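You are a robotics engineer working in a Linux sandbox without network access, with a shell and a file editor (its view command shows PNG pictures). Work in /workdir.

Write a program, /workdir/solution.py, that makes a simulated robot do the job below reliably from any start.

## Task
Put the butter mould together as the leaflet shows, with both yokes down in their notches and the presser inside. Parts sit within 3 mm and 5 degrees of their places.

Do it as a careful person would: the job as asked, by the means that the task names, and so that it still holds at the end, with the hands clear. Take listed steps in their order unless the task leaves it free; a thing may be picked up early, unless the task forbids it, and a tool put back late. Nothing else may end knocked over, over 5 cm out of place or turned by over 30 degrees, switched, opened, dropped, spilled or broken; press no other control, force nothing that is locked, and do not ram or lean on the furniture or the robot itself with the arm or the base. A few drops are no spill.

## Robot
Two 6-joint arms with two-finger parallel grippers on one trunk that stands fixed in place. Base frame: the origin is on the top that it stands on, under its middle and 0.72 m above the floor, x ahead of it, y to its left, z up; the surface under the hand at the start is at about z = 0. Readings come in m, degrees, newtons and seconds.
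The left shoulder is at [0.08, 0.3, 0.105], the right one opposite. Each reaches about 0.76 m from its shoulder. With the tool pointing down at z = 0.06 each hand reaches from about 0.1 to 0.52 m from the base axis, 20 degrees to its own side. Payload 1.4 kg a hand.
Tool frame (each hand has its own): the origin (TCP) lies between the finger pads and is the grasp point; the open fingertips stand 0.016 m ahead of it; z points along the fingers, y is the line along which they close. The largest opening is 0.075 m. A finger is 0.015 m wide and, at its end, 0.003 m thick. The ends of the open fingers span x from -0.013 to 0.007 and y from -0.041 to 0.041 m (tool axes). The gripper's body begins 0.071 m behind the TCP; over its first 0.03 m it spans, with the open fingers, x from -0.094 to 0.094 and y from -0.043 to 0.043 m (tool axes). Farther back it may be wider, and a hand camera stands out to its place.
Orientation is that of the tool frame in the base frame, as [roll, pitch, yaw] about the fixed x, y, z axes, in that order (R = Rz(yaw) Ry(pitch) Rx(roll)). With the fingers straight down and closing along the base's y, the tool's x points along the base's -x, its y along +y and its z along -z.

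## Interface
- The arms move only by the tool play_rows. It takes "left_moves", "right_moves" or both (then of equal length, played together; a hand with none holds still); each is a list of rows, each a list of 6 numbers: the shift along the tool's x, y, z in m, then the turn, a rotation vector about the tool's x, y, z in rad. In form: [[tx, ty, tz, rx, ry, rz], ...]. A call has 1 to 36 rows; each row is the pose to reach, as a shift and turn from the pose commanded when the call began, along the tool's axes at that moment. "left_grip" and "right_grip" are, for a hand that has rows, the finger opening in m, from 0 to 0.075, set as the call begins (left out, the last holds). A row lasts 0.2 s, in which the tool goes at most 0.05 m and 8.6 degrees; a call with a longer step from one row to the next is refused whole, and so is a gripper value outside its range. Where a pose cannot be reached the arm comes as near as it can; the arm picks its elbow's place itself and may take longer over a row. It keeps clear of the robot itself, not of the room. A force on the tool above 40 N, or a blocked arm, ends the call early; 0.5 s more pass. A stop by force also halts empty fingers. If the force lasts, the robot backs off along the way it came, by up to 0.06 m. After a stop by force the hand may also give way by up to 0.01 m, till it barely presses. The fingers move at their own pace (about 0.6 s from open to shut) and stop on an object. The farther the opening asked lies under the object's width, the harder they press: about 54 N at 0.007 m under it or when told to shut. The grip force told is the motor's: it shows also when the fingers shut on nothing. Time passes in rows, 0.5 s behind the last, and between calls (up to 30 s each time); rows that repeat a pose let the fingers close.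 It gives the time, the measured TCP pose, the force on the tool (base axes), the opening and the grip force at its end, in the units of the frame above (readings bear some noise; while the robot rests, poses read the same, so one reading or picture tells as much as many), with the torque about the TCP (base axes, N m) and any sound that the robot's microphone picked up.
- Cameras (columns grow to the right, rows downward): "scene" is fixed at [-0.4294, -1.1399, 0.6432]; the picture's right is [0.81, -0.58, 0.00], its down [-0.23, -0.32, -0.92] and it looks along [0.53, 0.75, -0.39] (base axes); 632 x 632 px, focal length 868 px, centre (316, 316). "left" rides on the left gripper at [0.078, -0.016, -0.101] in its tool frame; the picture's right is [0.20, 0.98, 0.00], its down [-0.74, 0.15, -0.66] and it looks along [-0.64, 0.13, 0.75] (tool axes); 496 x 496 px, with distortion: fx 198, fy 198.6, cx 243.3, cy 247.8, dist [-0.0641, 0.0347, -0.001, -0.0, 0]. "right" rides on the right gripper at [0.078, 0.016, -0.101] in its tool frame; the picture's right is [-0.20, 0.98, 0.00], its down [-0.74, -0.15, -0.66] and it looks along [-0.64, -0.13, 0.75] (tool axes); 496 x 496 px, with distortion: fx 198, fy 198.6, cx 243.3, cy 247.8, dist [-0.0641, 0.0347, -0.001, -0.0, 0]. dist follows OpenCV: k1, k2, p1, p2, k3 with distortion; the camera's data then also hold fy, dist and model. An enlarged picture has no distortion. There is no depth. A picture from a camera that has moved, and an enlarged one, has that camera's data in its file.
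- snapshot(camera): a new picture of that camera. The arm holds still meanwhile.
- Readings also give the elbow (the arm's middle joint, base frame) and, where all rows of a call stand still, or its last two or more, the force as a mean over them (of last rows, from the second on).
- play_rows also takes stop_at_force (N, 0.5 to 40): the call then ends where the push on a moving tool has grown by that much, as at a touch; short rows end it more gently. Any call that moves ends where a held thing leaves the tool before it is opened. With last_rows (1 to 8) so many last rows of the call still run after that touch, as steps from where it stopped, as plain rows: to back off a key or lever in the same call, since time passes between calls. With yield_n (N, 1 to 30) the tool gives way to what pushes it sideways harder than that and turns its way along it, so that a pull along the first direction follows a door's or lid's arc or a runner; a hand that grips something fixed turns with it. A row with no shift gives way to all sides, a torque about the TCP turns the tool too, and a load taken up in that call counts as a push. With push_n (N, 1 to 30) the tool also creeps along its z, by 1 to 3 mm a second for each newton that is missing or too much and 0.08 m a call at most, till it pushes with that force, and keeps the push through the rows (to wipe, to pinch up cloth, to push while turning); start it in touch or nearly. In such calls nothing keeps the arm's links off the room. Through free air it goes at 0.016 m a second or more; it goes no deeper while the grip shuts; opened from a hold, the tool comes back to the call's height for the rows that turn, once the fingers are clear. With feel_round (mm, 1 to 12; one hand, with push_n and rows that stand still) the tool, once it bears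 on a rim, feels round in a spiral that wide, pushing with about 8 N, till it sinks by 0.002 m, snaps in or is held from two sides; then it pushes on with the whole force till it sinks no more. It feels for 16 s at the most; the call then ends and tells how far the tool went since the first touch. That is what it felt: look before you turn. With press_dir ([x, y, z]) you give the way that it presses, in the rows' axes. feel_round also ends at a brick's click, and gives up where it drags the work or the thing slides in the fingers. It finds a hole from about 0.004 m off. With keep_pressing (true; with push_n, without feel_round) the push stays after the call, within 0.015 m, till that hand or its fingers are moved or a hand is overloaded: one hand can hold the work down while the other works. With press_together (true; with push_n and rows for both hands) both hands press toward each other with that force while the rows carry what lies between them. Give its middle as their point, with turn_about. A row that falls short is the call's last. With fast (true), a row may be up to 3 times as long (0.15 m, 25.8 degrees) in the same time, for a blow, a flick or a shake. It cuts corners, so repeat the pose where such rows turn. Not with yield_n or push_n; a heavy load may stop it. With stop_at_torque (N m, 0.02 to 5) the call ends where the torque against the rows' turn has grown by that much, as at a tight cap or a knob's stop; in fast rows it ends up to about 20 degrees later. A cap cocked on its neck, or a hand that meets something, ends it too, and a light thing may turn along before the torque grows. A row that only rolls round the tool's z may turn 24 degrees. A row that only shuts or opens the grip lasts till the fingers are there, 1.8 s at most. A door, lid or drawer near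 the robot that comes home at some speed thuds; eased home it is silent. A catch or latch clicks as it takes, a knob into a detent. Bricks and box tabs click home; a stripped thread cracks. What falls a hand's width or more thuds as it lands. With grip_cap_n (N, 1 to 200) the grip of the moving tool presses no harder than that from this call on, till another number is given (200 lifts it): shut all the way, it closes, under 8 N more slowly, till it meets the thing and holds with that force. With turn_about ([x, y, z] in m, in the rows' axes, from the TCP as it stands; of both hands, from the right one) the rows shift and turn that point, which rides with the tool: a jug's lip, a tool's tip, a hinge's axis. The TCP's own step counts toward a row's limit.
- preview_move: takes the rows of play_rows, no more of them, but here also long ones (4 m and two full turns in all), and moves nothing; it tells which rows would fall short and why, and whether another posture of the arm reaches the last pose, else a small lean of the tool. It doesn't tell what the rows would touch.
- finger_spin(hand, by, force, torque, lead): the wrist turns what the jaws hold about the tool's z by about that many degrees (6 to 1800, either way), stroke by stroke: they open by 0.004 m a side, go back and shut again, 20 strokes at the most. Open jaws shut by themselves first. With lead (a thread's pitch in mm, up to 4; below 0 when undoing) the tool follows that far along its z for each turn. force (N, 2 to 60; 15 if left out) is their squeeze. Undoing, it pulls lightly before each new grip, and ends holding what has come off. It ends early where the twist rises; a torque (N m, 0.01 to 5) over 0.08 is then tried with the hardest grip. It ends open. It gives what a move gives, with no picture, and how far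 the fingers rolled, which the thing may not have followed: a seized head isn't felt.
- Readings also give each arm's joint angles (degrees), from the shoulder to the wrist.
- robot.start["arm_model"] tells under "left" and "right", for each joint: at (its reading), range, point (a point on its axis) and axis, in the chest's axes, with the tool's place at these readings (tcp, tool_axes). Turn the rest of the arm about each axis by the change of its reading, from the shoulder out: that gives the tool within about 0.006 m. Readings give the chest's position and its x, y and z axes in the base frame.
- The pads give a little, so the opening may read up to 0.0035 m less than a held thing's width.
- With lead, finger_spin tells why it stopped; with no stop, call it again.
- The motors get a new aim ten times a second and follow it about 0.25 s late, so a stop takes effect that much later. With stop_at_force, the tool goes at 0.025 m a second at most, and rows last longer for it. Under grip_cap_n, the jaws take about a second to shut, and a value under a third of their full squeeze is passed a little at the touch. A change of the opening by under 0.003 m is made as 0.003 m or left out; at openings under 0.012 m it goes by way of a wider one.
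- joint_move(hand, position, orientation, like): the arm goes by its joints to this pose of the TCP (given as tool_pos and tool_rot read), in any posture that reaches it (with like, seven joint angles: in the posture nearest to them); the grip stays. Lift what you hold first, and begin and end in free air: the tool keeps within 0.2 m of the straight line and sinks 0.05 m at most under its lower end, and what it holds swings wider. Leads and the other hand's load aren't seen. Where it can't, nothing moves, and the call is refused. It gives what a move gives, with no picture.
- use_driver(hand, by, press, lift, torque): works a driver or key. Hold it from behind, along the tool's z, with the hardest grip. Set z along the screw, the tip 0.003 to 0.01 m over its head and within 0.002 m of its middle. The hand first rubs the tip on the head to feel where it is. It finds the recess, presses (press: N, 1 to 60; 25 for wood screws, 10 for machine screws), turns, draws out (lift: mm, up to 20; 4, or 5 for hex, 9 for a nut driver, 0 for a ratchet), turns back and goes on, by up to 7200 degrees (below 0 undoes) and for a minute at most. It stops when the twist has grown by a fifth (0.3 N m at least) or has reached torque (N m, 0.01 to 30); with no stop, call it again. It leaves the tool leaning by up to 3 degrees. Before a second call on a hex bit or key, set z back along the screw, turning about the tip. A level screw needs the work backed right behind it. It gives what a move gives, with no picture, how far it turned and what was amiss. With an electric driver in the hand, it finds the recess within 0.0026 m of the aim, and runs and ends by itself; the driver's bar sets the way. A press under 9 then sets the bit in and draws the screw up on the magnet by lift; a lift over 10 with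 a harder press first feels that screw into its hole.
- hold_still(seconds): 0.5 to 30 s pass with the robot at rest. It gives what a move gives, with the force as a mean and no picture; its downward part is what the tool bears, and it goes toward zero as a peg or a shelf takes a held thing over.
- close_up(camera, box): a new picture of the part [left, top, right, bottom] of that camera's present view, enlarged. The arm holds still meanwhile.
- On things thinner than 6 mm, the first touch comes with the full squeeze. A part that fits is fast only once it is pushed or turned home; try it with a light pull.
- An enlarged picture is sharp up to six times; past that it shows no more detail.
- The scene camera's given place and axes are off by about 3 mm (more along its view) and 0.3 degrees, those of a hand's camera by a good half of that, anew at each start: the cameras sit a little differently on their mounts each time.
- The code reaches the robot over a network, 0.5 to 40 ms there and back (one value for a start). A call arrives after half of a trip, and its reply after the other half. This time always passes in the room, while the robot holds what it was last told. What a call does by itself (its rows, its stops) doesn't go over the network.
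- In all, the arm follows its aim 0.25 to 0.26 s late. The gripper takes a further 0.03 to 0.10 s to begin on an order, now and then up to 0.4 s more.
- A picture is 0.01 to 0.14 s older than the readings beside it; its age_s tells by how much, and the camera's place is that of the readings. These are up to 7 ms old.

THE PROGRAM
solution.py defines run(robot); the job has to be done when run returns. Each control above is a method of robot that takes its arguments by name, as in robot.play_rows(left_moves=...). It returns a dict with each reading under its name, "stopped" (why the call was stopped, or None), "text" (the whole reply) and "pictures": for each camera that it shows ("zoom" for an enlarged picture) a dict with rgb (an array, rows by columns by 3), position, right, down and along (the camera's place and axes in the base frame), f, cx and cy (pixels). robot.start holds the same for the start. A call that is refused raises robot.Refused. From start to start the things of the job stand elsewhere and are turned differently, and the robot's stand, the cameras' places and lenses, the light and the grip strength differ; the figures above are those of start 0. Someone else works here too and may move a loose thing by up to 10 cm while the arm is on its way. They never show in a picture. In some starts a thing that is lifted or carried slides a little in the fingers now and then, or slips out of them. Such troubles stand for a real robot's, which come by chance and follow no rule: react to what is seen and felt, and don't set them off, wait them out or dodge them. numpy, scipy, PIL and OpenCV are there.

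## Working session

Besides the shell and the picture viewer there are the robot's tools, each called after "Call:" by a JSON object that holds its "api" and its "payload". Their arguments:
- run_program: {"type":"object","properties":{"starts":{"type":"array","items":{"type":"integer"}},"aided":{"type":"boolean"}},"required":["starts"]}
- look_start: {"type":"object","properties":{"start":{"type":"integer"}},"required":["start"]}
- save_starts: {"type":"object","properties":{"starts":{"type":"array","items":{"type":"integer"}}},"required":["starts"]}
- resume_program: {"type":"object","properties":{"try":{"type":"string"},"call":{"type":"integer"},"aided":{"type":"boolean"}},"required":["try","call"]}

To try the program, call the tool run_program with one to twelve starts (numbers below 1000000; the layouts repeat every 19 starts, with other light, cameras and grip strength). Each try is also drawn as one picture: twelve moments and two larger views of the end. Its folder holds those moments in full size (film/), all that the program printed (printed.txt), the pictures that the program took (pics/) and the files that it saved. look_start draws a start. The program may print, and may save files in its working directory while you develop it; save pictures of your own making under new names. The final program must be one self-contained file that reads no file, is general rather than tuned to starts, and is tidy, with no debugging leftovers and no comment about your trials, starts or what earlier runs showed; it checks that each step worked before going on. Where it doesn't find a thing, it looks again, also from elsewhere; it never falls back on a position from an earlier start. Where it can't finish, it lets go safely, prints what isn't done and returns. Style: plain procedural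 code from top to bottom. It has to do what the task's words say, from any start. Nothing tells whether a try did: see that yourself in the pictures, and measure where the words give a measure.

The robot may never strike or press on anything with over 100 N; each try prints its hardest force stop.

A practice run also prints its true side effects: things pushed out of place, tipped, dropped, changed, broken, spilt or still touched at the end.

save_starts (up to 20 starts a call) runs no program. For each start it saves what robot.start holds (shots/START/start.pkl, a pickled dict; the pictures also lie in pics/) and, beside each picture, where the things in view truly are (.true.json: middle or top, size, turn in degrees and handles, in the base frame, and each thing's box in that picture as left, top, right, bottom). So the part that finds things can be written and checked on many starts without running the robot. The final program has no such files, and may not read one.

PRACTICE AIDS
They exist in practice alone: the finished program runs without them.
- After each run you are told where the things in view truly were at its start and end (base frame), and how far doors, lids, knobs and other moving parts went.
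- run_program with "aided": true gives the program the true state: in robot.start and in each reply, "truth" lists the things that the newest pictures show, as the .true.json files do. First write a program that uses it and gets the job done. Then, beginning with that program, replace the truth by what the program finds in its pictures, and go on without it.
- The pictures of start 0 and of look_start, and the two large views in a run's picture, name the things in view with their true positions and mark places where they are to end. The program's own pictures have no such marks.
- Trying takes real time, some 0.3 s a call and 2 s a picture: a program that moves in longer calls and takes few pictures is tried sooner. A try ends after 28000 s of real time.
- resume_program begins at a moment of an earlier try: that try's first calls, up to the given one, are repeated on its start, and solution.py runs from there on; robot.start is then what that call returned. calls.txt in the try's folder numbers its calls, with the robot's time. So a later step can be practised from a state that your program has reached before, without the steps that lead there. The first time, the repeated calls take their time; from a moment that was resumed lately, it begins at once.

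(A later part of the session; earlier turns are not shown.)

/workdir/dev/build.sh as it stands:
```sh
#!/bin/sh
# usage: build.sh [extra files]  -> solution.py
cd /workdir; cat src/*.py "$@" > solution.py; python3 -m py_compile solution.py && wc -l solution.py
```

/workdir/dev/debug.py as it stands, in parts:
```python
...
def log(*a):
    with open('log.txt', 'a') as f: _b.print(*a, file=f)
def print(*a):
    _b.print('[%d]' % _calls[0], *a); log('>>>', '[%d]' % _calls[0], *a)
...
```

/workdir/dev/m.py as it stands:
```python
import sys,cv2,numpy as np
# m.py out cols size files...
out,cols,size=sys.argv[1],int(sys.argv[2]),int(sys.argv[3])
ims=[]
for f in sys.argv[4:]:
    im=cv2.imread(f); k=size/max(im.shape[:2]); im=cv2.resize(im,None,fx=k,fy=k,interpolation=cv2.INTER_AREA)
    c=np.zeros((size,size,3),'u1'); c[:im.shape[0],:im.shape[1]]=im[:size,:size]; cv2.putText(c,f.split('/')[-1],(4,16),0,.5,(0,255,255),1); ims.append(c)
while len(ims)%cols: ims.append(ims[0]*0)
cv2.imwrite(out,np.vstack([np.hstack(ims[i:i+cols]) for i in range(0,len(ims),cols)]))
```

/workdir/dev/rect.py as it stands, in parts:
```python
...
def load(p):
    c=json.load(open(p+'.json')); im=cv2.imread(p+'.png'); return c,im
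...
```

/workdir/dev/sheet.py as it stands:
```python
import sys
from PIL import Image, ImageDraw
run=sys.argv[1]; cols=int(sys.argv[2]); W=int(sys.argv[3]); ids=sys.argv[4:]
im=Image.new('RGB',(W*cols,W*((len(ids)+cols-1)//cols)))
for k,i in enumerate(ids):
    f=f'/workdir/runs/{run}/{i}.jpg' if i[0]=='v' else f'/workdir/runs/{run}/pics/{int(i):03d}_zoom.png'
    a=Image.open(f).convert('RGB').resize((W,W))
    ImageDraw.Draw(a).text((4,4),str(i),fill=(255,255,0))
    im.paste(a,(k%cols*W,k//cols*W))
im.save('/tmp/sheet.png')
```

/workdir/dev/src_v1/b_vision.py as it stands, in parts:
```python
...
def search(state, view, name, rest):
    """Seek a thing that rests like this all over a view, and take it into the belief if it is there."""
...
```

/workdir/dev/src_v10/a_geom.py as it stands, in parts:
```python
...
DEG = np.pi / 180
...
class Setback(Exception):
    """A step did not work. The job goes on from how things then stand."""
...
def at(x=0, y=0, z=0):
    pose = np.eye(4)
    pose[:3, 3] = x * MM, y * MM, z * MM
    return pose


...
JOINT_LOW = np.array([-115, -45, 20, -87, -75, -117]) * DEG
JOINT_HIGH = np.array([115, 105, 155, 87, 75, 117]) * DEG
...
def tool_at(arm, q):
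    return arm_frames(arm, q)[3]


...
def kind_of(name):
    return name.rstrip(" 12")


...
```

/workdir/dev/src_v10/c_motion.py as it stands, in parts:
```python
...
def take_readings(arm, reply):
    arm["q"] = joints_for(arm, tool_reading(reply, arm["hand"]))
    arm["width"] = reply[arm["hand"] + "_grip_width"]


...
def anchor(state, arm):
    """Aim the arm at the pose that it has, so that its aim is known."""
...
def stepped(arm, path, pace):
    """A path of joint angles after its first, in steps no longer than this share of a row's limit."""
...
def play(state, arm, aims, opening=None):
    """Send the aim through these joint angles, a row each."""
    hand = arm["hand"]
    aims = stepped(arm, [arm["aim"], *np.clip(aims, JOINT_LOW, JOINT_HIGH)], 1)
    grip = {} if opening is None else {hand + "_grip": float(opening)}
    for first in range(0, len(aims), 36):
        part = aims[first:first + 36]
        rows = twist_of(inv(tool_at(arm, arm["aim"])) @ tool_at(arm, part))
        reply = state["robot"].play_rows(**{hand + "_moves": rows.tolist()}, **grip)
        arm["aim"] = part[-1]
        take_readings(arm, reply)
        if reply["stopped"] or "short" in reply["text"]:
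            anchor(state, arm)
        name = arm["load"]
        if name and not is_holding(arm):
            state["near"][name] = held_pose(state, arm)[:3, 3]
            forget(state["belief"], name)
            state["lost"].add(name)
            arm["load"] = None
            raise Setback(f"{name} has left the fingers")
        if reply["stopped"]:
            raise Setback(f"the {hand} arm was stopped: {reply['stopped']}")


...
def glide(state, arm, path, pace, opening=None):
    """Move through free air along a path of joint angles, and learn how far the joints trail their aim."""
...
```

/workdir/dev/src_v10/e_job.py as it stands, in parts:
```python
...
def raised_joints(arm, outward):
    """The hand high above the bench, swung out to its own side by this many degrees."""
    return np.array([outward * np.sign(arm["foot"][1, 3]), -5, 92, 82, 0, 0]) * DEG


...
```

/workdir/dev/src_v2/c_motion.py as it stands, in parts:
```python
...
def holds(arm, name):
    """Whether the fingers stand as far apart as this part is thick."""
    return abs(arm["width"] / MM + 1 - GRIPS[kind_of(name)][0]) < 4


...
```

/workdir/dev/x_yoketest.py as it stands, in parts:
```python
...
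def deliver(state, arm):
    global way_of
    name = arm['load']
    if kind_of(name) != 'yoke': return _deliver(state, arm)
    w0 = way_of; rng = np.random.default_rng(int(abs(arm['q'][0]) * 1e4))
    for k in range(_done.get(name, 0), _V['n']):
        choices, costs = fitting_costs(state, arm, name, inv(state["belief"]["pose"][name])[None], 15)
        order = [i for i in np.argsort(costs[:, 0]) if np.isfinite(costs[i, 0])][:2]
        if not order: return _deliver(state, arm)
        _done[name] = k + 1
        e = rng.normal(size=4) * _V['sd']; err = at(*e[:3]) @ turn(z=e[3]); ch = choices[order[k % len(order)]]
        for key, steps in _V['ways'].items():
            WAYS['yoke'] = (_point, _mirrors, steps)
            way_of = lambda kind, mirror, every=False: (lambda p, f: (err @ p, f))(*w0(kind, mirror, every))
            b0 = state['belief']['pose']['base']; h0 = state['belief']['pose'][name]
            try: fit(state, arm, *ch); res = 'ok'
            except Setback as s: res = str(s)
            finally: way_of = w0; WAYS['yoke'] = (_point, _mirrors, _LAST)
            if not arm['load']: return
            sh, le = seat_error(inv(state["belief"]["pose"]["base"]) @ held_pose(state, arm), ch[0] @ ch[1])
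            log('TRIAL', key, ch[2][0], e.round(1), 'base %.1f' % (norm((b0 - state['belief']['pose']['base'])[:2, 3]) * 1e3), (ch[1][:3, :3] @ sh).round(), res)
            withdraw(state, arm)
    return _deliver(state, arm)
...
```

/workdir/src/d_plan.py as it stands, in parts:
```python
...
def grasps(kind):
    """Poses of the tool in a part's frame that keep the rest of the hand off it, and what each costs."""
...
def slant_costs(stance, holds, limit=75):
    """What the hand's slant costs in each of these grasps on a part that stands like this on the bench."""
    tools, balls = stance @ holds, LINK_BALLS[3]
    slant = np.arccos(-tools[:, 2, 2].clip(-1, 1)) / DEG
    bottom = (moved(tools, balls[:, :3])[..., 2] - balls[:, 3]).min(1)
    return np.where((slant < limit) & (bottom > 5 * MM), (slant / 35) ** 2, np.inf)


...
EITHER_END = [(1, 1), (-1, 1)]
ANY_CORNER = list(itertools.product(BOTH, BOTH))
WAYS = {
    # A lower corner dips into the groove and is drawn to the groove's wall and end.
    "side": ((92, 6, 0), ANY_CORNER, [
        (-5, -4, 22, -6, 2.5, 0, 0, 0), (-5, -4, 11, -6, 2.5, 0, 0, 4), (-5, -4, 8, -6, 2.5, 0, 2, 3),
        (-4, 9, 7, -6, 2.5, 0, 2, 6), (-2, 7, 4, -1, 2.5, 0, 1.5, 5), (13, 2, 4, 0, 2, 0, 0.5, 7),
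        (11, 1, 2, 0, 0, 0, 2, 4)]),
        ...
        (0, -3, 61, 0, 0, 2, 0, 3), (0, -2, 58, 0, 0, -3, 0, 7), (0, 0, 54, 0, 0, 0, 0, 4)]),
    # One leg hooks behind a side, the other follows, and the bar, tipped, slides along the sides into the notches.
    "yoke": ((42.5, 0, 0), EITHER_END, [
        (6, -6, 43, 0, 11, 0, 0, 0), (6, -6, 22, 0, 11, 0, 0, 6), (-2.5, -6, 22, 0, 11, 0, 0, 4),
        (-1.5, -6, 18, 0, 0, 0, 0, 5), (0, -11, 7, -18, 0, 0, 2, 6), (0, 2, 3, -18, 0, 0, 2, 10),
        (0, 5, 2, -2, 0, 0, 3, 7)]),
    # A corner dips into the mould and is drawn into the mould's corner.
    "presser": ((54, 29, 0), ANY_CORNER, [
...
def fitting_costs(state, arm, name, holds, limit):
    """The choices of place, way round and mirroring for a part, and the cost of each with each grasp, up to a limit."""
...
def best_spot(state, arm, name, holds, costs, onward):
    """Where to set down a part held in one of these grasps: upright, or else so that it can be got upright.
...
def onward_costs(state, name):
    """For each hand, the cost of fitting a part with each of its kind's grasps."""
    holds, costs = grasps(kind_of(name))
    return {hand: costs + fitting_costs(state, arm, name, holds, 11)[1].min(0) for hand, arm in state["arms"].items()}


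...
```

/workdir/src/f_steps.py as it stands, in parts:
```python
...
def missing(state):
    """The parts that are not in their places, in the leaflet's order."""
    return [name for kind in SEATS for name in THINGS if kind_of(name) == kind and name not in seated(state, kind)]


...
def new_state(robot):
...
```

```bash
cd /workdir; ls runs/045_start3013/st*.pkl | xargs -n1 basename | tr '\n' ' '; cat > dev/t_loop.py <<'E'
exec(open('/workdir/dev/lib.py').read())
run=sys.argv[1]
for n in sys.argv[2:]:
    state=pickle.load(open('/workdir/runs/%s/st%s.pkl'%(run,n),'rb'))
    b=state['belief']; busy=[a for a in state['arms'].values() if a['load']]
    name=missing(state)[0]
    on=onward_costs(state,name)
    if not busy:
        print(n,'lying at',b['pose'][name][:3,3]*1e3,'up',b['pose'][name][2,:3]); continue
    arm=busy[0]; hold=inv(b['pose'][name])
    print(n,arm['hand'],'hold',hold[:3,3]*1e3,hold[:3,2],'setbacks',state['setbacks'],'onward',{h:(round(c.min(),1),int(np.isfinite(c).sum())) for h,c in on.items()},'fit now',fitting_costs(state,arm,name,hold[None],99)[1].min())
    _s=spot_for
    def spot_for(*a):
        r=_s(*a); print('    spot',round(r[0],1),None if r[2] is None else (r[2][:3,3]*1e3,r[2][2,:3])); return r
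    best_spot(state,arm,name,hold[None],[0],on); spot_for=_s
E
python dev/t_loop.py 045_start3013 209 267 296 327 355 380
```

```text
st002.pkl st029.pkl st050.pkl st060.pkl st072.pkl st086.pkl st105.pkl st115.pkl st137.pkl st146.pkl st166.pkl st176.pkl st196.pkl st209.pkl st214.pkl st225.pkl st234.pkl st249.pkl st267.pkl st284.pkl st296.pkl st308.pkl st327.pkl st341.pkl st355.pkl st368.pkl st380.pkl st396.pkl st401.pkl st411.pkl st423.pkl st436.pkl st448.pkl st460.pkl st472.pkl st483.pkl st495.pkl st514.pkl st520.pkl st543.pkl st555.pkl st567.pkl st585.pkl st599.pkl st612.pkl st624.pkl st629.pkl st642.pkl st654.pkl st669.pkl st681.pkl st701.pkl st714.pkl st729.pkl st734.pkl st737.pkl st787.pkl st826.pkl st830.pkl st871.pkl st875.pkl st915.pkl st919.pkl st938.pkl st942.pkl st961.pkl st965.pkl st986.pkl st990.pkl 209 left hold [ 0.08 -3.68 41.48] [-0.65 -0.01 -0.76] setbacks 0 onward {'left': (np.float64(inf), 0), 'right': (np.float64(inf), 0)} fit now inf
    spot 15.8 (array([500. , -26. ,  54.5]), array([1., 0., 0.]))
267 right hold [ 0.96 -9.   44.99] [ 0.64 -0.02 -0.77] setbacks 2 onward {'left': (np.float64(inf), 0), 'right': (np.float64(inf), 0)} fit now inf
    spot 15.8 (array([380. ,  52. ,  54.5]), array([-1.,  0.,  0.]))
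296 left hold [ 0.28  2.31 43.46] [ 0.63  0.01 -0.78] setbacks 2 onward {'left': (np.float64(inf), 0), 'right': (np.float64(inf), 0)} fit now inf
    spot 15.9 (array([ 280. , -208. ,   54.5]), array([-1.,  0.,  0.]))
327 right hold [ 0.53  2.71 50.5 ] [ 0.66 -0.02 -0.75] setbacks 2 onward {'left': (np.float64(inf), 0), 'right': (np.float64(inf), 0)} fit now inf
    spot 15.8 (array([ 480. , -286. ,   54.5]), array([-1.,  0.,  0.]))
355 right hold [-3.67 -0.   50.01] [ 0.64 -0.03 -0.77] setbacks 2 onward {'left': (np.float64(inf), 0), 'right': (np.float64(inf), 0)} fit now inf
    spot 15.9 (array([ 480. , -234. ,   54.5]), array([-1.,  0.,  0.]))
380 right hold [ 0.16 -0.27 41.12] [ 0.53 -0.01 -0.85] setbacks 2 onward {'left': (np.float64(inf), 0), 'right': (np.float64(inf), 0)} fit now inf
    spot 16.7 (array([500. ,  26. ,  54.5]), array([-1.,  0.,  0.]))
```

```bash
cd /workdir; nproc; python - <<'E'
import glob,re,collections
D=collections.defaultdict(list)
for f in glob.glob('/workdir/runs/*/log.txt'):
    m=re.search(r'runs/(\d+)_start(\d+)',f); t=open(f).read()
    k=re.search(r'TAKE yoke \d \w+ call (\d+)',t)
    if k and int(m[1])>=26 and glob.glob(f.replace('log.txt','st0[0-3]*.pkl')): D[int(m[2])%19].append((m[1],m[2],k[1]))
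for k in sorted(D): print(k,sorted(D[k])[-3:])
E
```

```text
2
0 [('034', '1007', '162'), ('035', '1007', '195'), ('037', '1007', '185')]
1 [('026', '39', '189'), ('028', '58', '215'), ('032', '77', '180')]
2 [('028', '40', '155'), ('028', '59', '166'), ('032', '78', '152')]
3 [('026', '41', '164'), ('028', '60', '260'), ('032', '79', '164')]
4 [('028', '42', '144'), ('030', '61', '324'), ('032', '80', '155')]
5 [('026', '43', '181'), ('030', '62', '318'), ('032', '81', '158')]
6 [('037', '2001', '189'), ('040', '2001', '171'), ('041', '2001', '175')]
7 [('032', '83', '174'), ('040', '2002', '213'), ('041', '2002', '192')]
8 [('027', '46', '239'), ('032', '84', '151')]
9 [('030', '66', '272'), ('032', '85', '148'), ('041', '2004', '164')]
10 [('030', '67', '298'), ('032', '86', '139')]
11 [('040', '2006', '176'), ('041', '2006', '169'), ('045', '3013', '166')]
12 [('040', '2007', '165'), ('041', '2007', '160'), ('045', '3014', '177')]
13 [('034', '1001', '180'), ('035', '1001', '168'), ('045', '3015', '189')]
14 [('035', '52', '144'), ('037', '2009', '166'), ('045', '3016', '142')]
15 [('026', '34', '139'), ('028', '53', '134'), ('031', '72', '197')]
16 [('037', '1004', '192'), ('037', '2011', '184'), ('041', '2011', '184')]
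17 [('026', '36', '170'), ('028', '55', '182'), ('031', '74', '216')]
18 [('026', '37', '152'), ('028', '56', '150')]
```

```bash
cd /workdir; cat > dev/t_yreach.py <<'E'
exec(open('/workdir/dev/lib.py').read())
import re,collections
D=collections.defaultdict(list)
for f in glob.glob('/workdir/runs/*/log.txt'):
    m=re.search(r'runs/(\d+)_start(\d+)',f); t=open(f).read()
    k=re.search(r'TAKE yoke \d \w+ call (\d+)',t)
    if k and int(m[1])>=26 and glob.glob(f.replace('log.txt','st0[0-3]*.pkl')):
        c=[x for x in sorted(glob.glob(f.replace('log.txt','st???.pkl'))) if int(x[-7:-4])<=int(k[1])][-1]
        D[int(m[2])%19].append((m[1],c))
head=[(6, -6, 43, 0, 11, 0, 0, 0), (6, -6, 22, 0, 11, 0, 0, 6), (-2.5, -6, 22, 0, 11, 0, 0, 4), (-1.5, -6, 18, 0, 0, 0, 0, 5)]
pre=lambda a, y: [(6, y, 43, a, 11, 0, 0, 0), (6, y, 22, a, 11, 0, 0, 6), (-2.5, y, 22, a, 11, 0, 0, 4), (-1.5, y, 18, a, 0, 0, 0, 5)]
p18=pre(-18, -14) + [(0, -14, 6, -18, 0, 0, 2, 6), (0, 2, 2, -18, 0, 0, 2, 10), (0, 5, 1.5, -2, 0, 0, 3, 12)]
V={'old':(EITHER_END,head+[(0, -6, 8, -6, 0, 0, 2, 6), (0, 10, 6, -6, 0, 0, 2, 10)]),
 'pre13':(EITHER_END,pre(-13, -12) + [(0, -12, 6, -13, 0, 0, 2, 6), (0, 4, 2, -13, 0, 0, 2, 10), (0, 5, 1.5, -2, 0, 0, 3, 9)]),
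 'pre18':(EITHER_END,p18),
 'slow18':(EITHER_END,head + [(0, -14, 16, -18, 0, 0, 0, 14), (0, -14, 6, -18, 0, 0, 2, 6), (0, 2, 2, -18, 0, 0, 2, 10), (0, 5, 1.5, -2, 0, 0, 3, 12)]),
 'mirror18':([(1,-1),(-1,-1)],p18)}
print(list(V))
for L in sorted(D):
    state=pickle.load(open(sorted(D[L])[-1][1],'rb')); state['setbacks']=0
    b=state['belief']; holds,own=grasps('yoke'); ok=np.isfinite(slant_costs(at(z=50), holds, 50)); holds=holds[ok]; own=own[ok]
    out=[]
    for key,(mir,steps) in V.items():
        WAYS['yoke']=((42.5,0,0),mir,steps); R=[]
        for arm in state['arms'].values():
            ch,c=fitting_costs(state,arm,'yoke 1',holds,999); R.append((c+own).reshape(2,-1).min(1))
        out.append('%4.1f %4.1f'%tuple(np.min(R,0)))
    print('%2d'%L,(b['pose']['base'][:2,3]*1e3).round().astype(int),' | '.join(out),flush=True)
E
python dev/t_yreach.py
```

```text
['old', 'pre13', 'pre18', 'slow18', 'mirror18']
 0 [356 -98]  0.6  0.9 |  0.6  0.9 |  0.6  0.9 |  0.6  0.9 |  1.7  0.9
 1 [376  47]  0.5  1.2 |  0.5  1.6 |  0.5  2.4 |  0.5  2.3 |  0.9  1.2
 2 [ 298 -203]  0.6  0.6 |  0.6  1.7 |  0.6  1.7 |  0.6  1.7 |  2.5  0.6
 3 [ 272 -188]  1.1  0.6 |  0.9  1.2 |  1.4  1.2 |  1.6  1.2 |  inf  0.6
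 4 [ 338 -151]  0.5  0.7 |  0.5  1.2 |  0.5  1.2 |  0.5  1.2 |  1.8  0.7
 5 [236  32]  0.5  0.6 |  0.5  0.7 |  0.5  0.8 |  0.5  0.8 |  0.5  0.6
 6 [ 384 -193]  0.4  0.7 |  0.4  1.7 |  0.4  2.5 |  0.4  1.7 |  0.8  0.6
 7 [ 254 -216]  1.7  0.5 |  1.7  1.5 |  1.7  2.4 |  1.7  1.1 |  1.7  0.6
 8 [ 323 -141]  0.6  0.6 |  0.6  0.6 |  0.6  0.6 |  0.6  0.6 |  0.6  0.6
 9 [234 -63]  0.5  0.7 |  0.5  0.7 |  0.5  0.8 |  0.5  0.8 |  0.6  0.7
10 [ 339 -284]  0.4  0.5 |  0.5  0.7 |  0.5  0.8 |  0.4  0.8 |  0.5  0.5
11 [ 427 -136]  0.5  1.4 |  0.5  8.9 |  0.5  inf |  0.5  inf |  1.2  1.1
12 [383  -4]  0.6  0.9 |  0.6  1.2 |  0.6  1.3 |  0.6  1.2 |  0.7  0.9
13 [319   4]  0.6  0.6 |  0.7  0.6 |  0.8  0.6 |  0.8  0.6 |  0.6  0.6
14 [ 264 -248]  1.3  0.5 |  1.5  0.5 |  0.7  0.7 |  1.3  0.6 |  1.3  0.5
15 [272 -92]  0.5  0.6 |  0.5  0.8 |  0.5  1.0 |  0.5  1.0 |  0.6  0.6
16 [ 258 -123]  0.7  0.7 |  0.7  0.7 |  0.7  0.7 |  0.7  0.7 |  2.3  0.8
17 [ 391 -170]  0.6  0.7 |  0.6  0.8 |  0.6  0.9 |  0.6  0.9 |  0.6  0.7
18 [ 247 -112]  0.5  0.5 |  0.5  0.6 |  0.5  0.6 |  0.5  0.6 |  0.5  0.6
```

```bash
cd /workdir; cat dev/t_replay.py | head -30; cd runs/044_start3016; python - <<'E'
import glob,json,os,numpy as np
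np.set_printoptions(precision=0,suppress=True)
fs=sorted(glob.glob('pics/*_zoom.json'),key=lambda f:int(os.path.basename(f).split('_')[0]))
calls=[l.split() for l in open('calls.txt')]; cu=[(int(l[0]),l[1]) for l in calls if l[3]=='close_up']
print(len(fs),len(cu))
out=[]
for f,c in zip(fs,cu):
    j=json.load(open(f)); p=np.array(j['position'])*1e3
    if c[0]>430 and p[2]<500: out.append('%s c%d %s'%(os.path.basename(f)[:3],c[0],p.round().astype(int).tolist()))
print('; '.join(out))
E
```

```text
import sys; sys.path.insert(0,'/workdir/dev')
from lib import *
run=sys.argv[1]; fs=[]
for n in map(int,sys.argv[2:]):
    st,cam,pic,truth=load_look(run,n); view=make_view(st['belief'],cam,pic,st['arms']); before=dict(st['belief']['pose']); update(st,view)
    print(n,cam,{k:'%d/%.2f'%v for k,v in view['seen'].items() if v[0]>15})
    for k,p in before.items():
        d=twist_of(inv(p)@st['belief']['pose'][k])*[1e3,1e3,1e3,57,57,57]
        if abs(d).max()>2: print('   ',k,d)
    f='/workdir/dev/f%d.png'%len(fs); cv2.imwrite(f,overlay(st['belief'],view,pic['rgb'],1.5)); fs.append(f)
os.system('python3 /workdir/dev/m.py /workdir/dev/a.png 3 520 '+' '.join(fs))
175 175
480 c432 [265, -68, 180]; 491 c443 [243, -54, 229]; 494 c446 [295, -59, 197]; 501 c452 [293, -60, 157]; 509 c460 [278, -54, 211]; 513 c464 [453, -228, 191]; 525 c475 [441, -219, 246]; 528 c478 [396, -379, 168]; 534 c484 [400, -376, 130]; 542 c492 [396, -366, 177]; 546 c496 [182, -183, 261]; 552 c502 [184, -183, 258]; 561 c510 [180, -183, 260]; 567 c516 [184, -185, 256]; 573 c522 [113, -443, 153]; 584 c533 [108, -433, 199]; 589 c538 [122, -453, 188]; 593 c541 [122, -451, 150]; 601 c549 [121, -450, 192]; 605 c553 [134, -209, 254]; 611 c559 [135, -211, 249]; 617 c565 [134, -210, 250]; 623 c571 [136, -211, 248]; 630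 c577 [397, -264, 179]; 641 c588 [389, -242, 227]; 644 c591 [396, -280, 171]; 650 c597 [397, -279, 132]; 658 c605 [394, -268, 177]; 662 c609 [182, -182, 259]; 670 c616 [181, -181, 259]; 677 c623 [346, -472, 156]; 688 c634 [344, -466, 192]; 693 c639 [458, -334, 173]; 699 c645 [462, -331, 132]; 708 c653 [460, -323, 176]; 714 c659 [173, -192, 272]; 717 c662 [324, -112, 176]; 729 c674 [312, -89, 218]; 732 c677 [318, -102, 177]; 738 c683 [318, -101, 135]; 747 c691 [311, -93, 183]; 752 c696 [367, -274, 163]; 763 c707 [363, -259, 204]; 766 c710 [369, -219, 190]; 772 c716 [368, -221, 153]; 780 c724 [363, -212, 195]; 786 c729 [384, -203, 181]; 798 c741 [377, -185, 230]
```

```bash
cd /workdir; python dev/sheet.py 044_start3016 4 330 546 552 561 567 605 611 617 623 662 670 714 708; sed -n 494,524p runs/044_start3016/calls.txt | tr '\n' ';'
```

```text
494 933.0 s play_rows;495 937.5 s play_rows;496 937.5 s close_up;497 938.4 s close_up;498 940.0 s play_rows;499 941.4 s play_rows;500 942.8 s play_rows;501 944.1 s play_rows;502 944.1 s close_up;503 945.9 s play_rows;504 947.2 s play_rows;505 948.5 s play_rows;506 949.8 s play_rows;507 951.1 s play_rows;508 952.9 s play_rows;509 954.7 s play_rows;510 954.7 s close_up;511 955.6 s close_up;512 957.3 s play_rows;513 958.6 s play_rows;514 959.9 s play_rows;515 961.2 s play_rows;516 961.2 s close_up;517 963.5 s play_rows;518 964.9 s play_rows;519 966.2 s play_rows;520 967.5 s play_rows;521 974.0 s play_rows;522 974.0 s close_up;523 976.1 s play_rows;524 977.4 s play_rows;
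```

View /tmp/sheet.png

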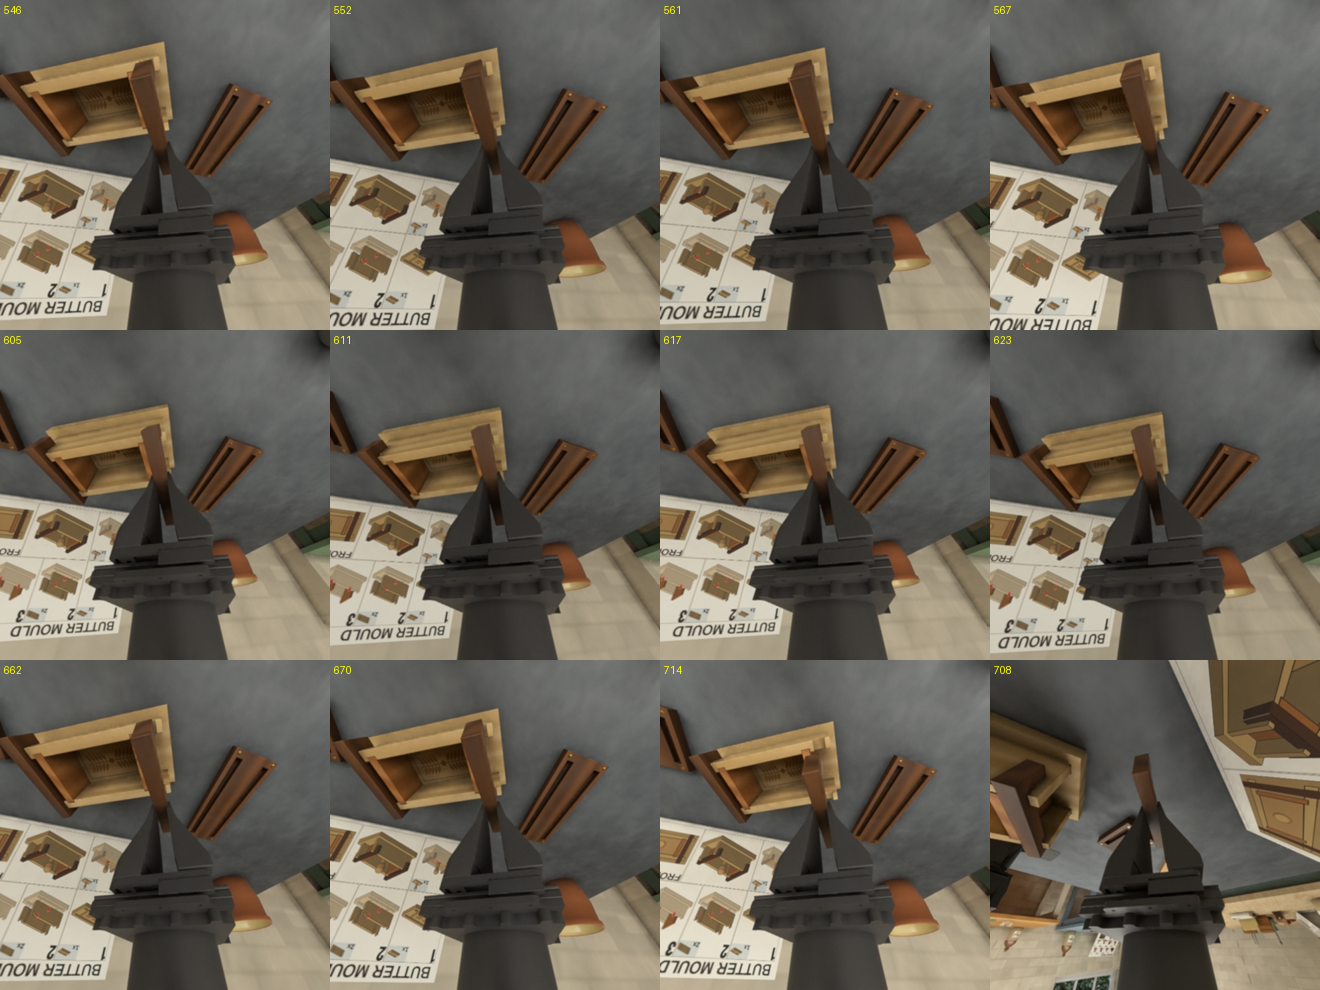

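```bash
cd /workdir; cat > dev/x_probe.py <<'E'


def run(robot):
    np.set_printoptions(precision=1, suppress=True, linewidth=200)
    r = robot.play_rows(right_moves=[[0] * 6] * 3)
    print(r['text'][:1500])
    print(robot.preview_move(right_moves=[[0] * 6])['text'][:600])
    r2 = robot.close_up(camera='right', box=[0, 0, 496, 496])
    for t in r2['truth']:
        if 'base' in t['name'] or 'yoke' in t['name']: print(t['name'], t['centre'], t['yaw'], t['tilt'])
    print(np.degrees(JOINT_LOW), np.degrees(JOINT_HIGH))
E
dev/build.sh dev/x_probe.py; grep -n "joint_move" runs/044_start3016/calls.txt; sed -n 40,126p src/a_geom.py
```

```text
2161 solution.py
1:1 0.7 s joint_move
2:2 1.5 s joint_move
186:186 344.9 s joint_move
202:202 402.1 s joint_move
205:205 404.2 s joint_move
207:207 405.8 s joint_move
209:209 407.6 s joint_move
211:211 409.2 s joint_move
246:246 478.4 s joint_move
    pose = np.tile(np.eye(4), angle.shape + (1, 1))
    a, b = (axis + 1) % 3, (axis + 2) % 3
    pose[..., a, a] = pose[..., b, b] = np.cos(angle)
    pose[..., b, a] = np.sin(angle)
    pose[..., a, b] = -np.sin(angle)
    return pose


def turn(x=0, y=0, z=0):
    return spin(2, z * DEG) @ spin(1, y * DEG) @ spin(0, x * DEG)


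def pose_of(twist):
    """Poses for shifts and rotation vectors."""
    pose = np.tile(np.eye(4), twist.shape[:-1] + (1, 1))
    pose[..., :3, :3] = Rotation.from_rotvec(twist[..., 3:]).as_matrix()
    pose[..., :3, 3] = twist[..., :3]
    return pose


def levelled(pose, z):
    """A pose stood upright at this height."""
    return at(*pose[:2, 3] / MM, z / MM) @ spin(2, np.arctan2(pose[1, 0], pose[0, 0]))


def twist_of(pose):
    return np.concatenate([pose[..., :3, 3], Rotation.from_matrix(pose[..., :3, :3]).as_rotvec()], -1)


def moved(pose, points):
    return points @ np.swapaxes(pose[..., :3, :3], -1, -2) + pose[..., None, :3, 3]


def corners(box):
    return np.array(list(itertools.product(*box)))


def lattice(box, step):
    """Points on the faces of a box, no farther apart than step."""
    axes = [np.linspace(lo, hi, int(np.ceil((hi - lo) / step)) + 1) for lo, hi in box]
    points = corners(axes)
    return points[np.isclose(points[:, :, None], np.asarray(box)).any((1, 2))]


# -------------------------------------------------------------- kinematics

JOINT_LOW = np.array([-115, -45, 20, -87, -75, -117]) * DEG
JOINT_HIGH = np.array([115, 105, 155, 87, 75, 117]) * DEG


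def arm_frames(arm, q):
    """Frames of the upper arm, the forearm, the wrist and the tool at joint angles q."""
    shoulder = arm["foot"] @ spin(2, q[..., 0]) @ at(20) @ spin(1, q[..., 1])
    forearm = shoulder @ at(z=264) @ spin(1, q[..., 2])
    wrist = forearm @ at(-60, 0, 245) @ spin(1, q[..., 3]) @ at(z=74)
    return shoulder, forearm, wrist, wrist @ spin(0, q[..., 4]) @ spin(2, q[..., 5]) @ at(44, 0, 166)


def tool_at(arm, q):
    return arm_frames(arm, q)[3]


def joints_for(arm, tool):
    """Joint angles for tool poses, elbow up; NaN where a pose is out of reach."""
    wrist = inv(arm["foot"]) @ tool @ at(-44, 0, -166)
    x, y, z = (wrist[..., i, 3] for i in range(3))
    heading = np.arctan2(y, x)
    axes = spin(2, -heading) @ wrist
    pitch = np.arctan2(axes[..., 0, 2], axes[..., 2, 2]) % (2 * np.pi)
    out = np.hypot(x, y) - 0.020 - 0.074 * np.sin(pitch)
    up = z - 0.074 * np.cos(pitch)
    upper, fore = 0.264, np.hypot(0.245, 0.060)
    cosine = (out ** 2 + up ** 2 - upper ** 2 - fore ** 2) / (2 * upper * fore)
    bend = np.arccos(np.where(np.abs(cosine) < 1.03, cosine.clip(-1, 1), np.nan))
    shoulder = np.arctan2(out, up) - np.arctan2(fore * np.sin(bend), upper + fore * np.cos(bend))
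    elbow = bend + np.arctan2(0.060, 0.245)
    return np.stack([heading, shoulder, elbow, pitch - shoulder - elbow,
                     -np.arcsin(np.clip(axes[..., 1, 2], -1, 1)),
                     np.arctan2(axes[..., 1, 0], axes[..., 1, 1])], -1)


def jacobian(arm, q, point=np.eye(4)):
    """Twist of a frame fixed to the tool, in its own axes, for each joint's turn."""
    here = inv(tool_at(arm, q) @ point)
    return twist_of(here @ tool_at(arm, q + 1e-5 * np.eye(6)) @ point).T / 1e-5
```

Call:
{"api": "resume_program", "payload": {"try": "044_start3016", "call": 507, "aided": true}}

```text
start 3016: the program ran to its end; ended at 952 s after 3 calls; force stops 0; side effects: bm yoke0 is still touched; picture: runs/048_start3016/film.png
truly, at the start (base frame, m): carved mould base middle [0.27, -0.248, 0.011], turned -62.0 degrees; mould side middle [0.295, 0.018, 0.046], turned 0.0 degrees; mould end middle [0.275, -0.434, 0.046], turned -90.0 degrees; mould yoke middle [0.464, -0.013, 0.019], turned 41.0 degrees; mould side middle [0.295, -0.038, 0.046], turned 0.0 degrees; mould end middle [0.275, -0.486, 0.046], turned -90.0 degrees; mould yoke middle [0.24, 0.162, 0.019], turned -2.0 degrees; butter presser middle [0.286, -0.626, 0.05], turned 40.0 degrees; leaflet middle [0.576, -0.383, 0.133], turned -90.0 degrees; cream crock middle [0.635, 0.25, 0.075], turned -90.0 degrees
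truly, at the end (base frame, m): carved mould base middle [0.268, -0.246, 0.011], turned -63.0 degrees; mould side middle [0.236, -0.262, 0.05], turned 117.0 degrees; mould end middle [0.241, -0.193, 0.05], turned -63.0 degrees; mould yoke middle [0.238, -0.17, 0.131], turned 119.0 degrees; mould side middle [0.3, -0.23, 0.05], turned -64.0 degrees; mould end middle [0.295, -0.3, 0.05], turned -63.0 degrees; mould yoke middle [0.303, -0.316, 0.076], turned -63.0 degrees; butter presser middle [0.286, -0.626, 0.05], turned 40.0 degrees; leaflet middle [0.576, -0.383, 0.133], turned -90.0 degrees
t: 952.2
left_tool_pos: [0.1414, 0.5237, 0.1979]
left_tool_rot: [-179.9, 12.1, -110.0]
left_wrist_force: [0.0, -0.5, -0.1]
left_mean force: [0.12, 0.12, -0.14]
left_moment: [0.01, 0.0, 0.04]
left_grip_width: 0.0297
left_grasp_force: 0.0
left_joint angles: [-70.0, -6.5, 0.0, 93.1, 81.4, 89.9, 0.0]
left_elbow: [0.0571, 0.2911, 0.3669]
right_tool_pos: [0.251, -0.1588, 0.1531]
right_tool_rot: [178.3, -2.5, -152.0]
right_wrist_force: [0.8, -0.9, -3.4]
right_mean force: [0.28, -0.91, -2.23]
right_moment: [-0.02, -0.04, 0.03]
right_grip_width: 0.0129
right_grasp_force: 60.0
right_joint angles: [34.0, 4.2, 0.0, 94.4, 83.7, 88.0, 5.9]
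right_elbow: [0.093, -0.2781, 0.368]
right joints allow a turn about the tool's z of: [120.0, -130.0]
chest position: [0.0001, -0.0001, 0.1051]
chest axes: [[1.0, 0.0, 0.0], [0.0, 1.0, 0.0], [0.0, 0.0, 1.0]]
every row is in reach
carved mould base [0.268, -0.246, 0.011] -63.0 0
mould yoke [0.238, -0.17, 0.131] 119.0 12
mould yoke [0.303, -0.316, 0.076] -63.0 0
[-115.  -45.   20.  -87.  -75. -117.] [115. 105. 155.  87.  75. 117.]
```

```bash
cd /workdir; cat > dev/x_probe.py <<'E'


def run(robot):
    np.set_printoptions(precision=2, suppress=True, linewidth=200)
    state = new_state(robot); L, R = state['arms']['left'], state['arms']['right']
    def trip(tag):
        glide(state, R, [raised_joints(R, 20) + 12 * DEG * np.array([1, 1, -1, 1, 1, 1])], 0.8)
        glide(state, R, [raised_joints(R, 0) + 10 * DEG * np.array([1, 1, -1, 0, 1, 1])], 0.5)
        print(tag, (R['aim'] - R['q']) / DEG, tool_at(R, R['q'])[:3, 3] * 1e3)
        glide(state, R, [raised_joints(R, 70)], 0.8)
    glide(state, R, [np.r_[R['q'][0], raised_joints(R, 70)[1:]], raised_joints(R, 70)], 0.8)
    trip('plain'); trip('plain')
    anchor(state, L); trip('after joint_move of the other')
    r = robot.play_rows(left_moves=[[0, 0, 0.01 * k, 0, 0, 0] for k in range(1, 15)], stop_at_force=6); print(r['stopped'])
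    take_readings(L, r); trip('after a stop of the other')
    anchor(state, R); trip('anchored')
    print(robot.joint_move(hand='left', position=[.35, .3, .15], orientation=[180, 0, 180])['text'][:300])
    trip('after long joint_move of the other')
    r = robot.play_rows(left_moves=[[-0.04 * k, 0, 0, 0, 0, 0] for k in range(1, 12)]); print(r['stopped'], r['text'][:400])
    trip('after short rows of the other')
E
dev/build.sh dev/x_probe.py; sed -n 183,214p runs/044_start3016/calls.txt | tr '\n' ';'
```

```text
2170 solution.py
183 336.0 s play_rows;184 338.9 s play_rows;185 344.2 s play_rows;186 344.9 s joint_move;187 346.0 s play_rows;188 348.1 s play_rows;189 354.8 s play_rows;190 362.2 s play_rows;191 362.3 s close_up;192 373.1 s play_rows;193 373.1 s close_up;194 384.8 s play_rows;195 387.7 s play_rows;196 387.7 s close_up;197 397.0 s play_rows;198 397.9 s play_rows;199 397.9 s close_up;200 399.6 s play_rows;201 401.3 s play_rows;202 402.1 s joint_move;203 402.1 s close_up;204 403.5 s play_rows;205 404.2 s joint_move;206 405.1 s play_rows;207 405.8 s joint_move;208 406.9 s play_rows;209 407.6 s joint_move;210 408.5 s play_rows;211 409.2 s joint_move;212 410.3 s play_rows;213 411.9 s play_rows;214 414.0 s play_rows;
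```

Call:
{"api": "run_program", "payload": {"starts": [3016], "aided": true}}

```text
start 3016: the program ran to its end; ended at 66 s after 29 calls; force stops 0; side effects: none; picture: runs/049_start3016/film.png
truly, at the start (base frame, m): carved mould base middle [0.27, -0.248, 0.011], turned -62.0 degrees; mould side middle [0.295, 0.018, 0.046], turned 0.0 degrees; mould end middle [0.275, -0.434, 0.046], turned -90.0 degrees; mould yoke middle [0.464, -0.013, 0.019], turned 41.0 degrees; mould side middle [0.295, -0.038, 0.046], turned 0.0 degrees; mould end middle [0.275, -0.486, 0.046], turned -90.0 degrees; mould yoke middle [0.24, 0.162, 0.019], turned -2.0 degrees; butter presser middle [0.286, -0.626, 0.05], turned 40.0 degrees; leaflet middle [0.576, -0.383, 0.133], turned -90.0 degrees; cream crock middle [0.635, 0.25, 0.075], turned -90.0 degrees
truly, at the end (base frame, m): carved mould base middle [0.27, -0.248, 0.011], turned -62.0 degrees; mould side middle [0.295, 0.018, 0.046], turned 0.0 degrees; mould end middle [0.275, -0.434, 0.046], turned -90.0 degrees; mould yoke middle [0.464, -0.013, 0.019], turned 41.0 degrees; mould side middle [0.295, -0.038, 0.046], turned 0.0 degrees; mould end middle [0.275, -0.486, 0.046], turned -90.0 degrees; mould yoke middle [0.24, 0.162, 0.019], turned -2.0 degrees; butter presser middle [0.286, -0.626, 0.05], turned 40.0 degrees; cream crock middle [0.635, 0.25, 0.075], turned -90.0 degrees
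plain [ 0.43 -0.89  0.51 -0.51 -0.56 -0.58] [ 345.6 -271.4  199. ]
plain [ 0.24 -0.97  0.7  -0.59 -0.67 -0.64] [ 346.4 -270.8  197.9]
after joint_move of the other [ 0.25 -1.2   0.9  -0.81 -0.54 -0.76] [ 346.5 -270.3  197.4]
stopped in row 13 (left hand): the force on the tool changed by as much as was asked; the commanded pose now lies on the row's line, as far along as the tool got
after a stop of the other [ 0.79 -1.46  1.   -1.17 -0.25 -0.3 ] [ 346.2 -272.1  196.3]
anchored [ 0.71 -1.31  1.03 -0.73 -0.35 -0.12] [ 347.4 -270.9  197.2]
t: 50.1
left_tool_pos: [0.3683, 0.2952, 0.1493]
left_tool_rot: [-179.3, 5.0, -179.8]
left_wrist_force: [-2.5, -0.9, 1.7]
left_moment: [-0.02, -0.17, 0.02]
left_grip_width: 0.075
left_grasp_force: 0.0
left_joint angles: [0.4, 13.2, 0.0, 83.6, 78.1, 89.3, 0.7]
left_elbow: [0.14, 0.299, 0.3621]
right_t
after long joint_move of the other [ 0.31 -1.12  0.68 -0.61 -0.69 -0.72] [ 347.1 -269.9  196.7]
None t: 58.4
left_tool_pos: [0.4107, 0.2959, 0.148]
left_tool_rot: [-179.4, 1.3, -179.8]
left_wrist_force: [-3.9, -0.5, -3.2]
left_moment: [-0.06, -0.05, 0.02]
left_grip_width: 0.075
left_grasp_force: 0.0
left_joint angles: [0.3, 27.5, 0.0, 64.8, 86.4, 89.4, 0.5]
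left_elbow: [0.2018, 0.2992, 0.339]
left hand out of reach, approached as far as the arm can: row 2 (row 2: joint 4 at its end (1 is at the s
after short rows of the other [ 0.55 -1.25  0.82 -0.53 -0.53 -0.43] [ 348.1 -271.   196.7]
```

```bash
cd /workdir; cat > dev/x_probe.py <<'E'


def run(robot):
    np.set_printoptions(precision=2, suppress=True, linewidth=200)
    state = new_state(robot); L, R = state['arms']['left'], state['arms']['right']
    mid = raised_joints(R, 0) + 10 * DEG * np.array([1, 1, -1, -1, 1, 1])
    def go(q, pace): play(state, R, [*stepped(R, [R['aim'], q], pace), q, q])
    def trip(tag):
        E = []
        for s in (1, -1, 1, -1):
            go(mid + s * 7 * DEG, 0.8); go(mid, 0.2); E.append((R['aim'] - R['q']) / DEG)
        print('%-36s' % tag, np.mean(E, 0))
        glide(state, R, [raised_joints(R, 70)], 0.8); print('    parked with', (R['aim'] - R['q']) / DEG)
    glide(state, R, [np.r_[R['q'][0], raised_joints(R, 70)[1:]], raised_joints(R, 70)], 0.8)
    trip('plain'); trip('plain')
    anchor(state, L); trip('after joint_move of the other')
    r = robot.play_rows(left_moves=[[0, 0, 0.008 * k, 0, 0, 0] for k in range(1, 30)]); print(r['stopped'])
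    take_readings(L, r); trip('after a stop of the other')
    anchor(state, R); trip('anchored')
    anchor(state, R); trip('anchored')
    robot.joint_move(hand='left', position=[.35, .3, .15], orientation=[180, 0, 180])
    trip('after long joint_move of the other')
    r = robot.play_rows(left_moves=[[-0.04 * k, 0, 0, 0, 0, 0] for k in range(1, 6)]); print(r['stopped'], r['text'][330:1100])
    trip('after short rows of the other')
E
dev/build.sh dev/x_probe.py
```

```text
2174 solution.py
```

Call:
{"api": "run_program", "payload": {"starts": [3016], "aided": true}}

```text
start 3016: the program ran to its end; ended at 221 s after 81 calls; force stops 1, the hardest at 44 N; side effects: none; picture: runs/050_start3016/film.png
truly, at the start (base frame, m): carved mould base middle [0.27, -0.248, 0.011], turned -62.0 degrees; mould side middle [0.295, 0.018, 0.046], turned 0.0 degrees; mould end middle [0.275, -0.434, 0.046], turned -90.0 degrees; mould yoke middle [0.464, -0.013, 0.019], turned 41.0 degrees; mould side middle [0.295, -0.038, 0.046], turned 0.0 degrees; mould end middle [0.275, -0.486, 0.046], turned -90.0 degrees; mould yoke middle [0.24, 0.162, 0.019], turned -2.0 degrees; butter presser middle [0.286, -0.626, 0.05], turned 40.0 degrees; leaflet middle [0.576, -0.383, 0.133], turned -90.0 degrees; cream crock middle [0.635, 0.25, 0.075], turned -90.0 degrees
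truly, at the end (base frame, m): carved mould base middle [0.27, -0.248, 0.011], turned -62.0 degrees; mould side middle [0.295, 0.018, 0.046], turned 0.0 degrees; mould end middle [0.275, -0.434, 0.046], turned -90.0 degrees; mould yoke middle [0.464, -0.013, 0.019], turned 41.0 degrees; mould side middle [0.295, -0.038, 0.046], turned 0.0 degrees; mould end middle [0.275, -0.486, 0.046], turned -90.0 degrees; mould yoke middle [0.24, 0.162, 0.019], turned -2.0 degrees; butter presser middle [0.286, -0.626, 0.05], turned 40.0 degrees; cream crock middle [0.635, 0.25, 0.075], turned -90.0 degrees
plain                                [ 0.   -0.06 -0.23  0.11  0.06  0.03]
    parked with [-0.14 -0.8   0.79  0.48 -0.8  -0.36]
plain                                [-0.01 -0.19 -0.16 -0.05  0.1   0.07]
    parked with [-0.35 -0.49  0.18  1.   -0.93 -0.37]
after joint_move of the other        [-0.05 -0.22 -0.06 -0.1  -0.01  0.  ]
    parked with [-0.34 -0.99  1.21  0.32 -1.04 -0.59]
stopped in row 26 (left hand): the force on the tool passed its limit at 44 N (the readings are from after the stop); the commanded pose is now the measured one
after a stop of the other            [ 1.12 -0.89 -0.33  0.22 -0.2   0.94]
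    parked with [-0.6  -1.51  1.75  0.86 -1.8  -1.07]
anchored                             [ 0.01 -0.09 -0.23 -0.02  0.06 -0.05]
    parked with [-0.47 -0.81  1.    0.31 -0.87 -0.45]
anchored                             [-0.01 -0.16 -0.08 -0.03  0.06  0.05]
    parked with [-0.03 -0.85  0.64  0.69 -0.68 -0.32]
after long joint_move of the other   [ 0.02 -0.05 -0.21 -0.01  0.07  0.01]
    parked with [-0.45 -0.94  0.83  0.45 -0.96 -0.66]
None ed as far as the arm can: row 2 (row 2: joint 4 at its end (1 is at the shoulder); short by 0.021 m and 0.0 degrees)
right_tool_pos: [0.1431, -0.5252, 0.1965]
right_tool_rot: [179.9, 10.8, 110.0]
right_wrist_force: [0.6, -2.7, 2.4]
right_moment: [-0.06, 0.02, -0.04]
right_grip_width: 0.075
right_grasp_force: 0.1
right_joint angles: [-69.8, -5.1, 0.0, 92.0, 82.2, 89.9, 0.1]
right_elbow: [0.059, -0.297, 0.368]
left joints allow a turn about the tool's z of: [120.0, -120.0]
chest position: [0.0001, -0.0001, 0.1051]
chest axes: [[1.0, 0.0, 0.0], [0.0, 1.0, 0.0], [0.0, 0.0, 1.0]]
stops so far: 1, the hardest at 44 N
after short rows of the other        [-0.04 -0.04 -0.27  0.08  0.02 -0.09]
    parked with [-0.06 -0.76  0.41  0.83 -0.7  -0.38]
```

```bash
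cd /workdir; python - <<'E'
def sub(p,old,new):
    s=open(p).read(); assert s.count(old)==1,(p,old); open(p,'w').write(s.replace(old,new))
sub('src/c_motion.py','''        if reply["stopped"] or "short" in reply["text"]:
            anchor(state, arm)
''','''        if reply["stopped"] or "short" in reply["text"]:
            # A stop changes the aim of the idle arm too.
            for each in state["arms"].values():
                take_readings(each, reply)
                anchor(state, each)
''')
s=open('src/d_plan.py').read()
old=s[s.index('    # One leg hooks behind'):s.index('    # A corner dips into the mould')]
sub('src/d_plan.py',old,'''    # One leg hooks behind a side, the other follows, and the bar, tipped, slides along the sides into the notches.
    "yoke": ((42.5, 0, 0), ANY_CORNER, [
        (6, -9, 43, -18, 11, 0, 0, 0), (6, -9, 22, -18, 11, 0, 0, 6), (-2.5, -9, 22, -18, 11, 0, 0, 4),
        (-1.5, -13, 18, -18, 0, 0, 0, 6), (0, -14, 6, -18, 0, 0, 2, 6), (0, 2, 2, -18, 0, 0, 2, 10),
        (0, 5, 1.5, -2, 0, 0, 3, 12)]),
''')
sub('src/d_plan.py','''    holds, costs = grasps(kind_of(name))
    return {hand: costs + fitting_costs(state, arm, name, holds, 11)[1].min(0) for hand, arm in state["arms"].items()}
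''','''    holds, own = grasps(kind_of(name))
    costs = {hand: own + fitting_costs(state, arm, name, holds, 11)[1].min(0) for hand, arm in state["arms"].items()}
    if not np.isfinite(list(costs.values())).any():
        raise Setback(f"no grasp gets {name} to its place")
    return costs
''')
s=open('dev/x_yoketest.py').read()
s=s.replace("order = [i for i in np.argsort(costs[:, 0]) if np.isfinite(costs[i, 0])][:2]","order = [i for i in np.argsort(costs[:, 0]) if np.isfinite(costs[i, 0])]\n        order = ([i for i in order if choices[i][2][1] == (1, -1)[k % 2]] or order)[:2]")
s=s.replace("ch = choices[order[k % len(order)]]","ch = choices[order[k // 2 % len(order)]]").replace("log('TRIAL', key, ch[2][0],","log('TRIAL', key + ('out' if ch[2][1] > 0 else 'in'), arm['hand'], ch[2][0],")
open('dev/x_yoketest.py','w').write(s)
E
grep -n "EITHER_END\|ANY_CORNER" src/*.py | head; cat > dev/yokeways <<'E'
{'n': 4, 'sd': [.6, 1.5, 2.0, .6], 'ways': {'pre18': WAYS['yoke'][2]}}
E
dev/build.sh dev/debug.py dev/x_yoketest.py
```

```text
src/d_plan.py:229:EITHER_END = [(1, 1), (-1, 1)]
src/d_plan.py:230:ANY_CORNER = list(itertools.product(BOTH, BOTH))
src/d_plan.py:233:    "side": ((92, 6, 0), ANY_CORNER, [
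src/d_plan.py:238:    "end": ((33.4, -5, 0), EITHER_END, [
src/d_plan.py:243:    "yoke": ((42.5, 0, 0), ANY_CORNER, [
src/d_plan.py:248:    "presser": ((54, 29, 0), ANY_CORNER, [
2331 solution.py
```

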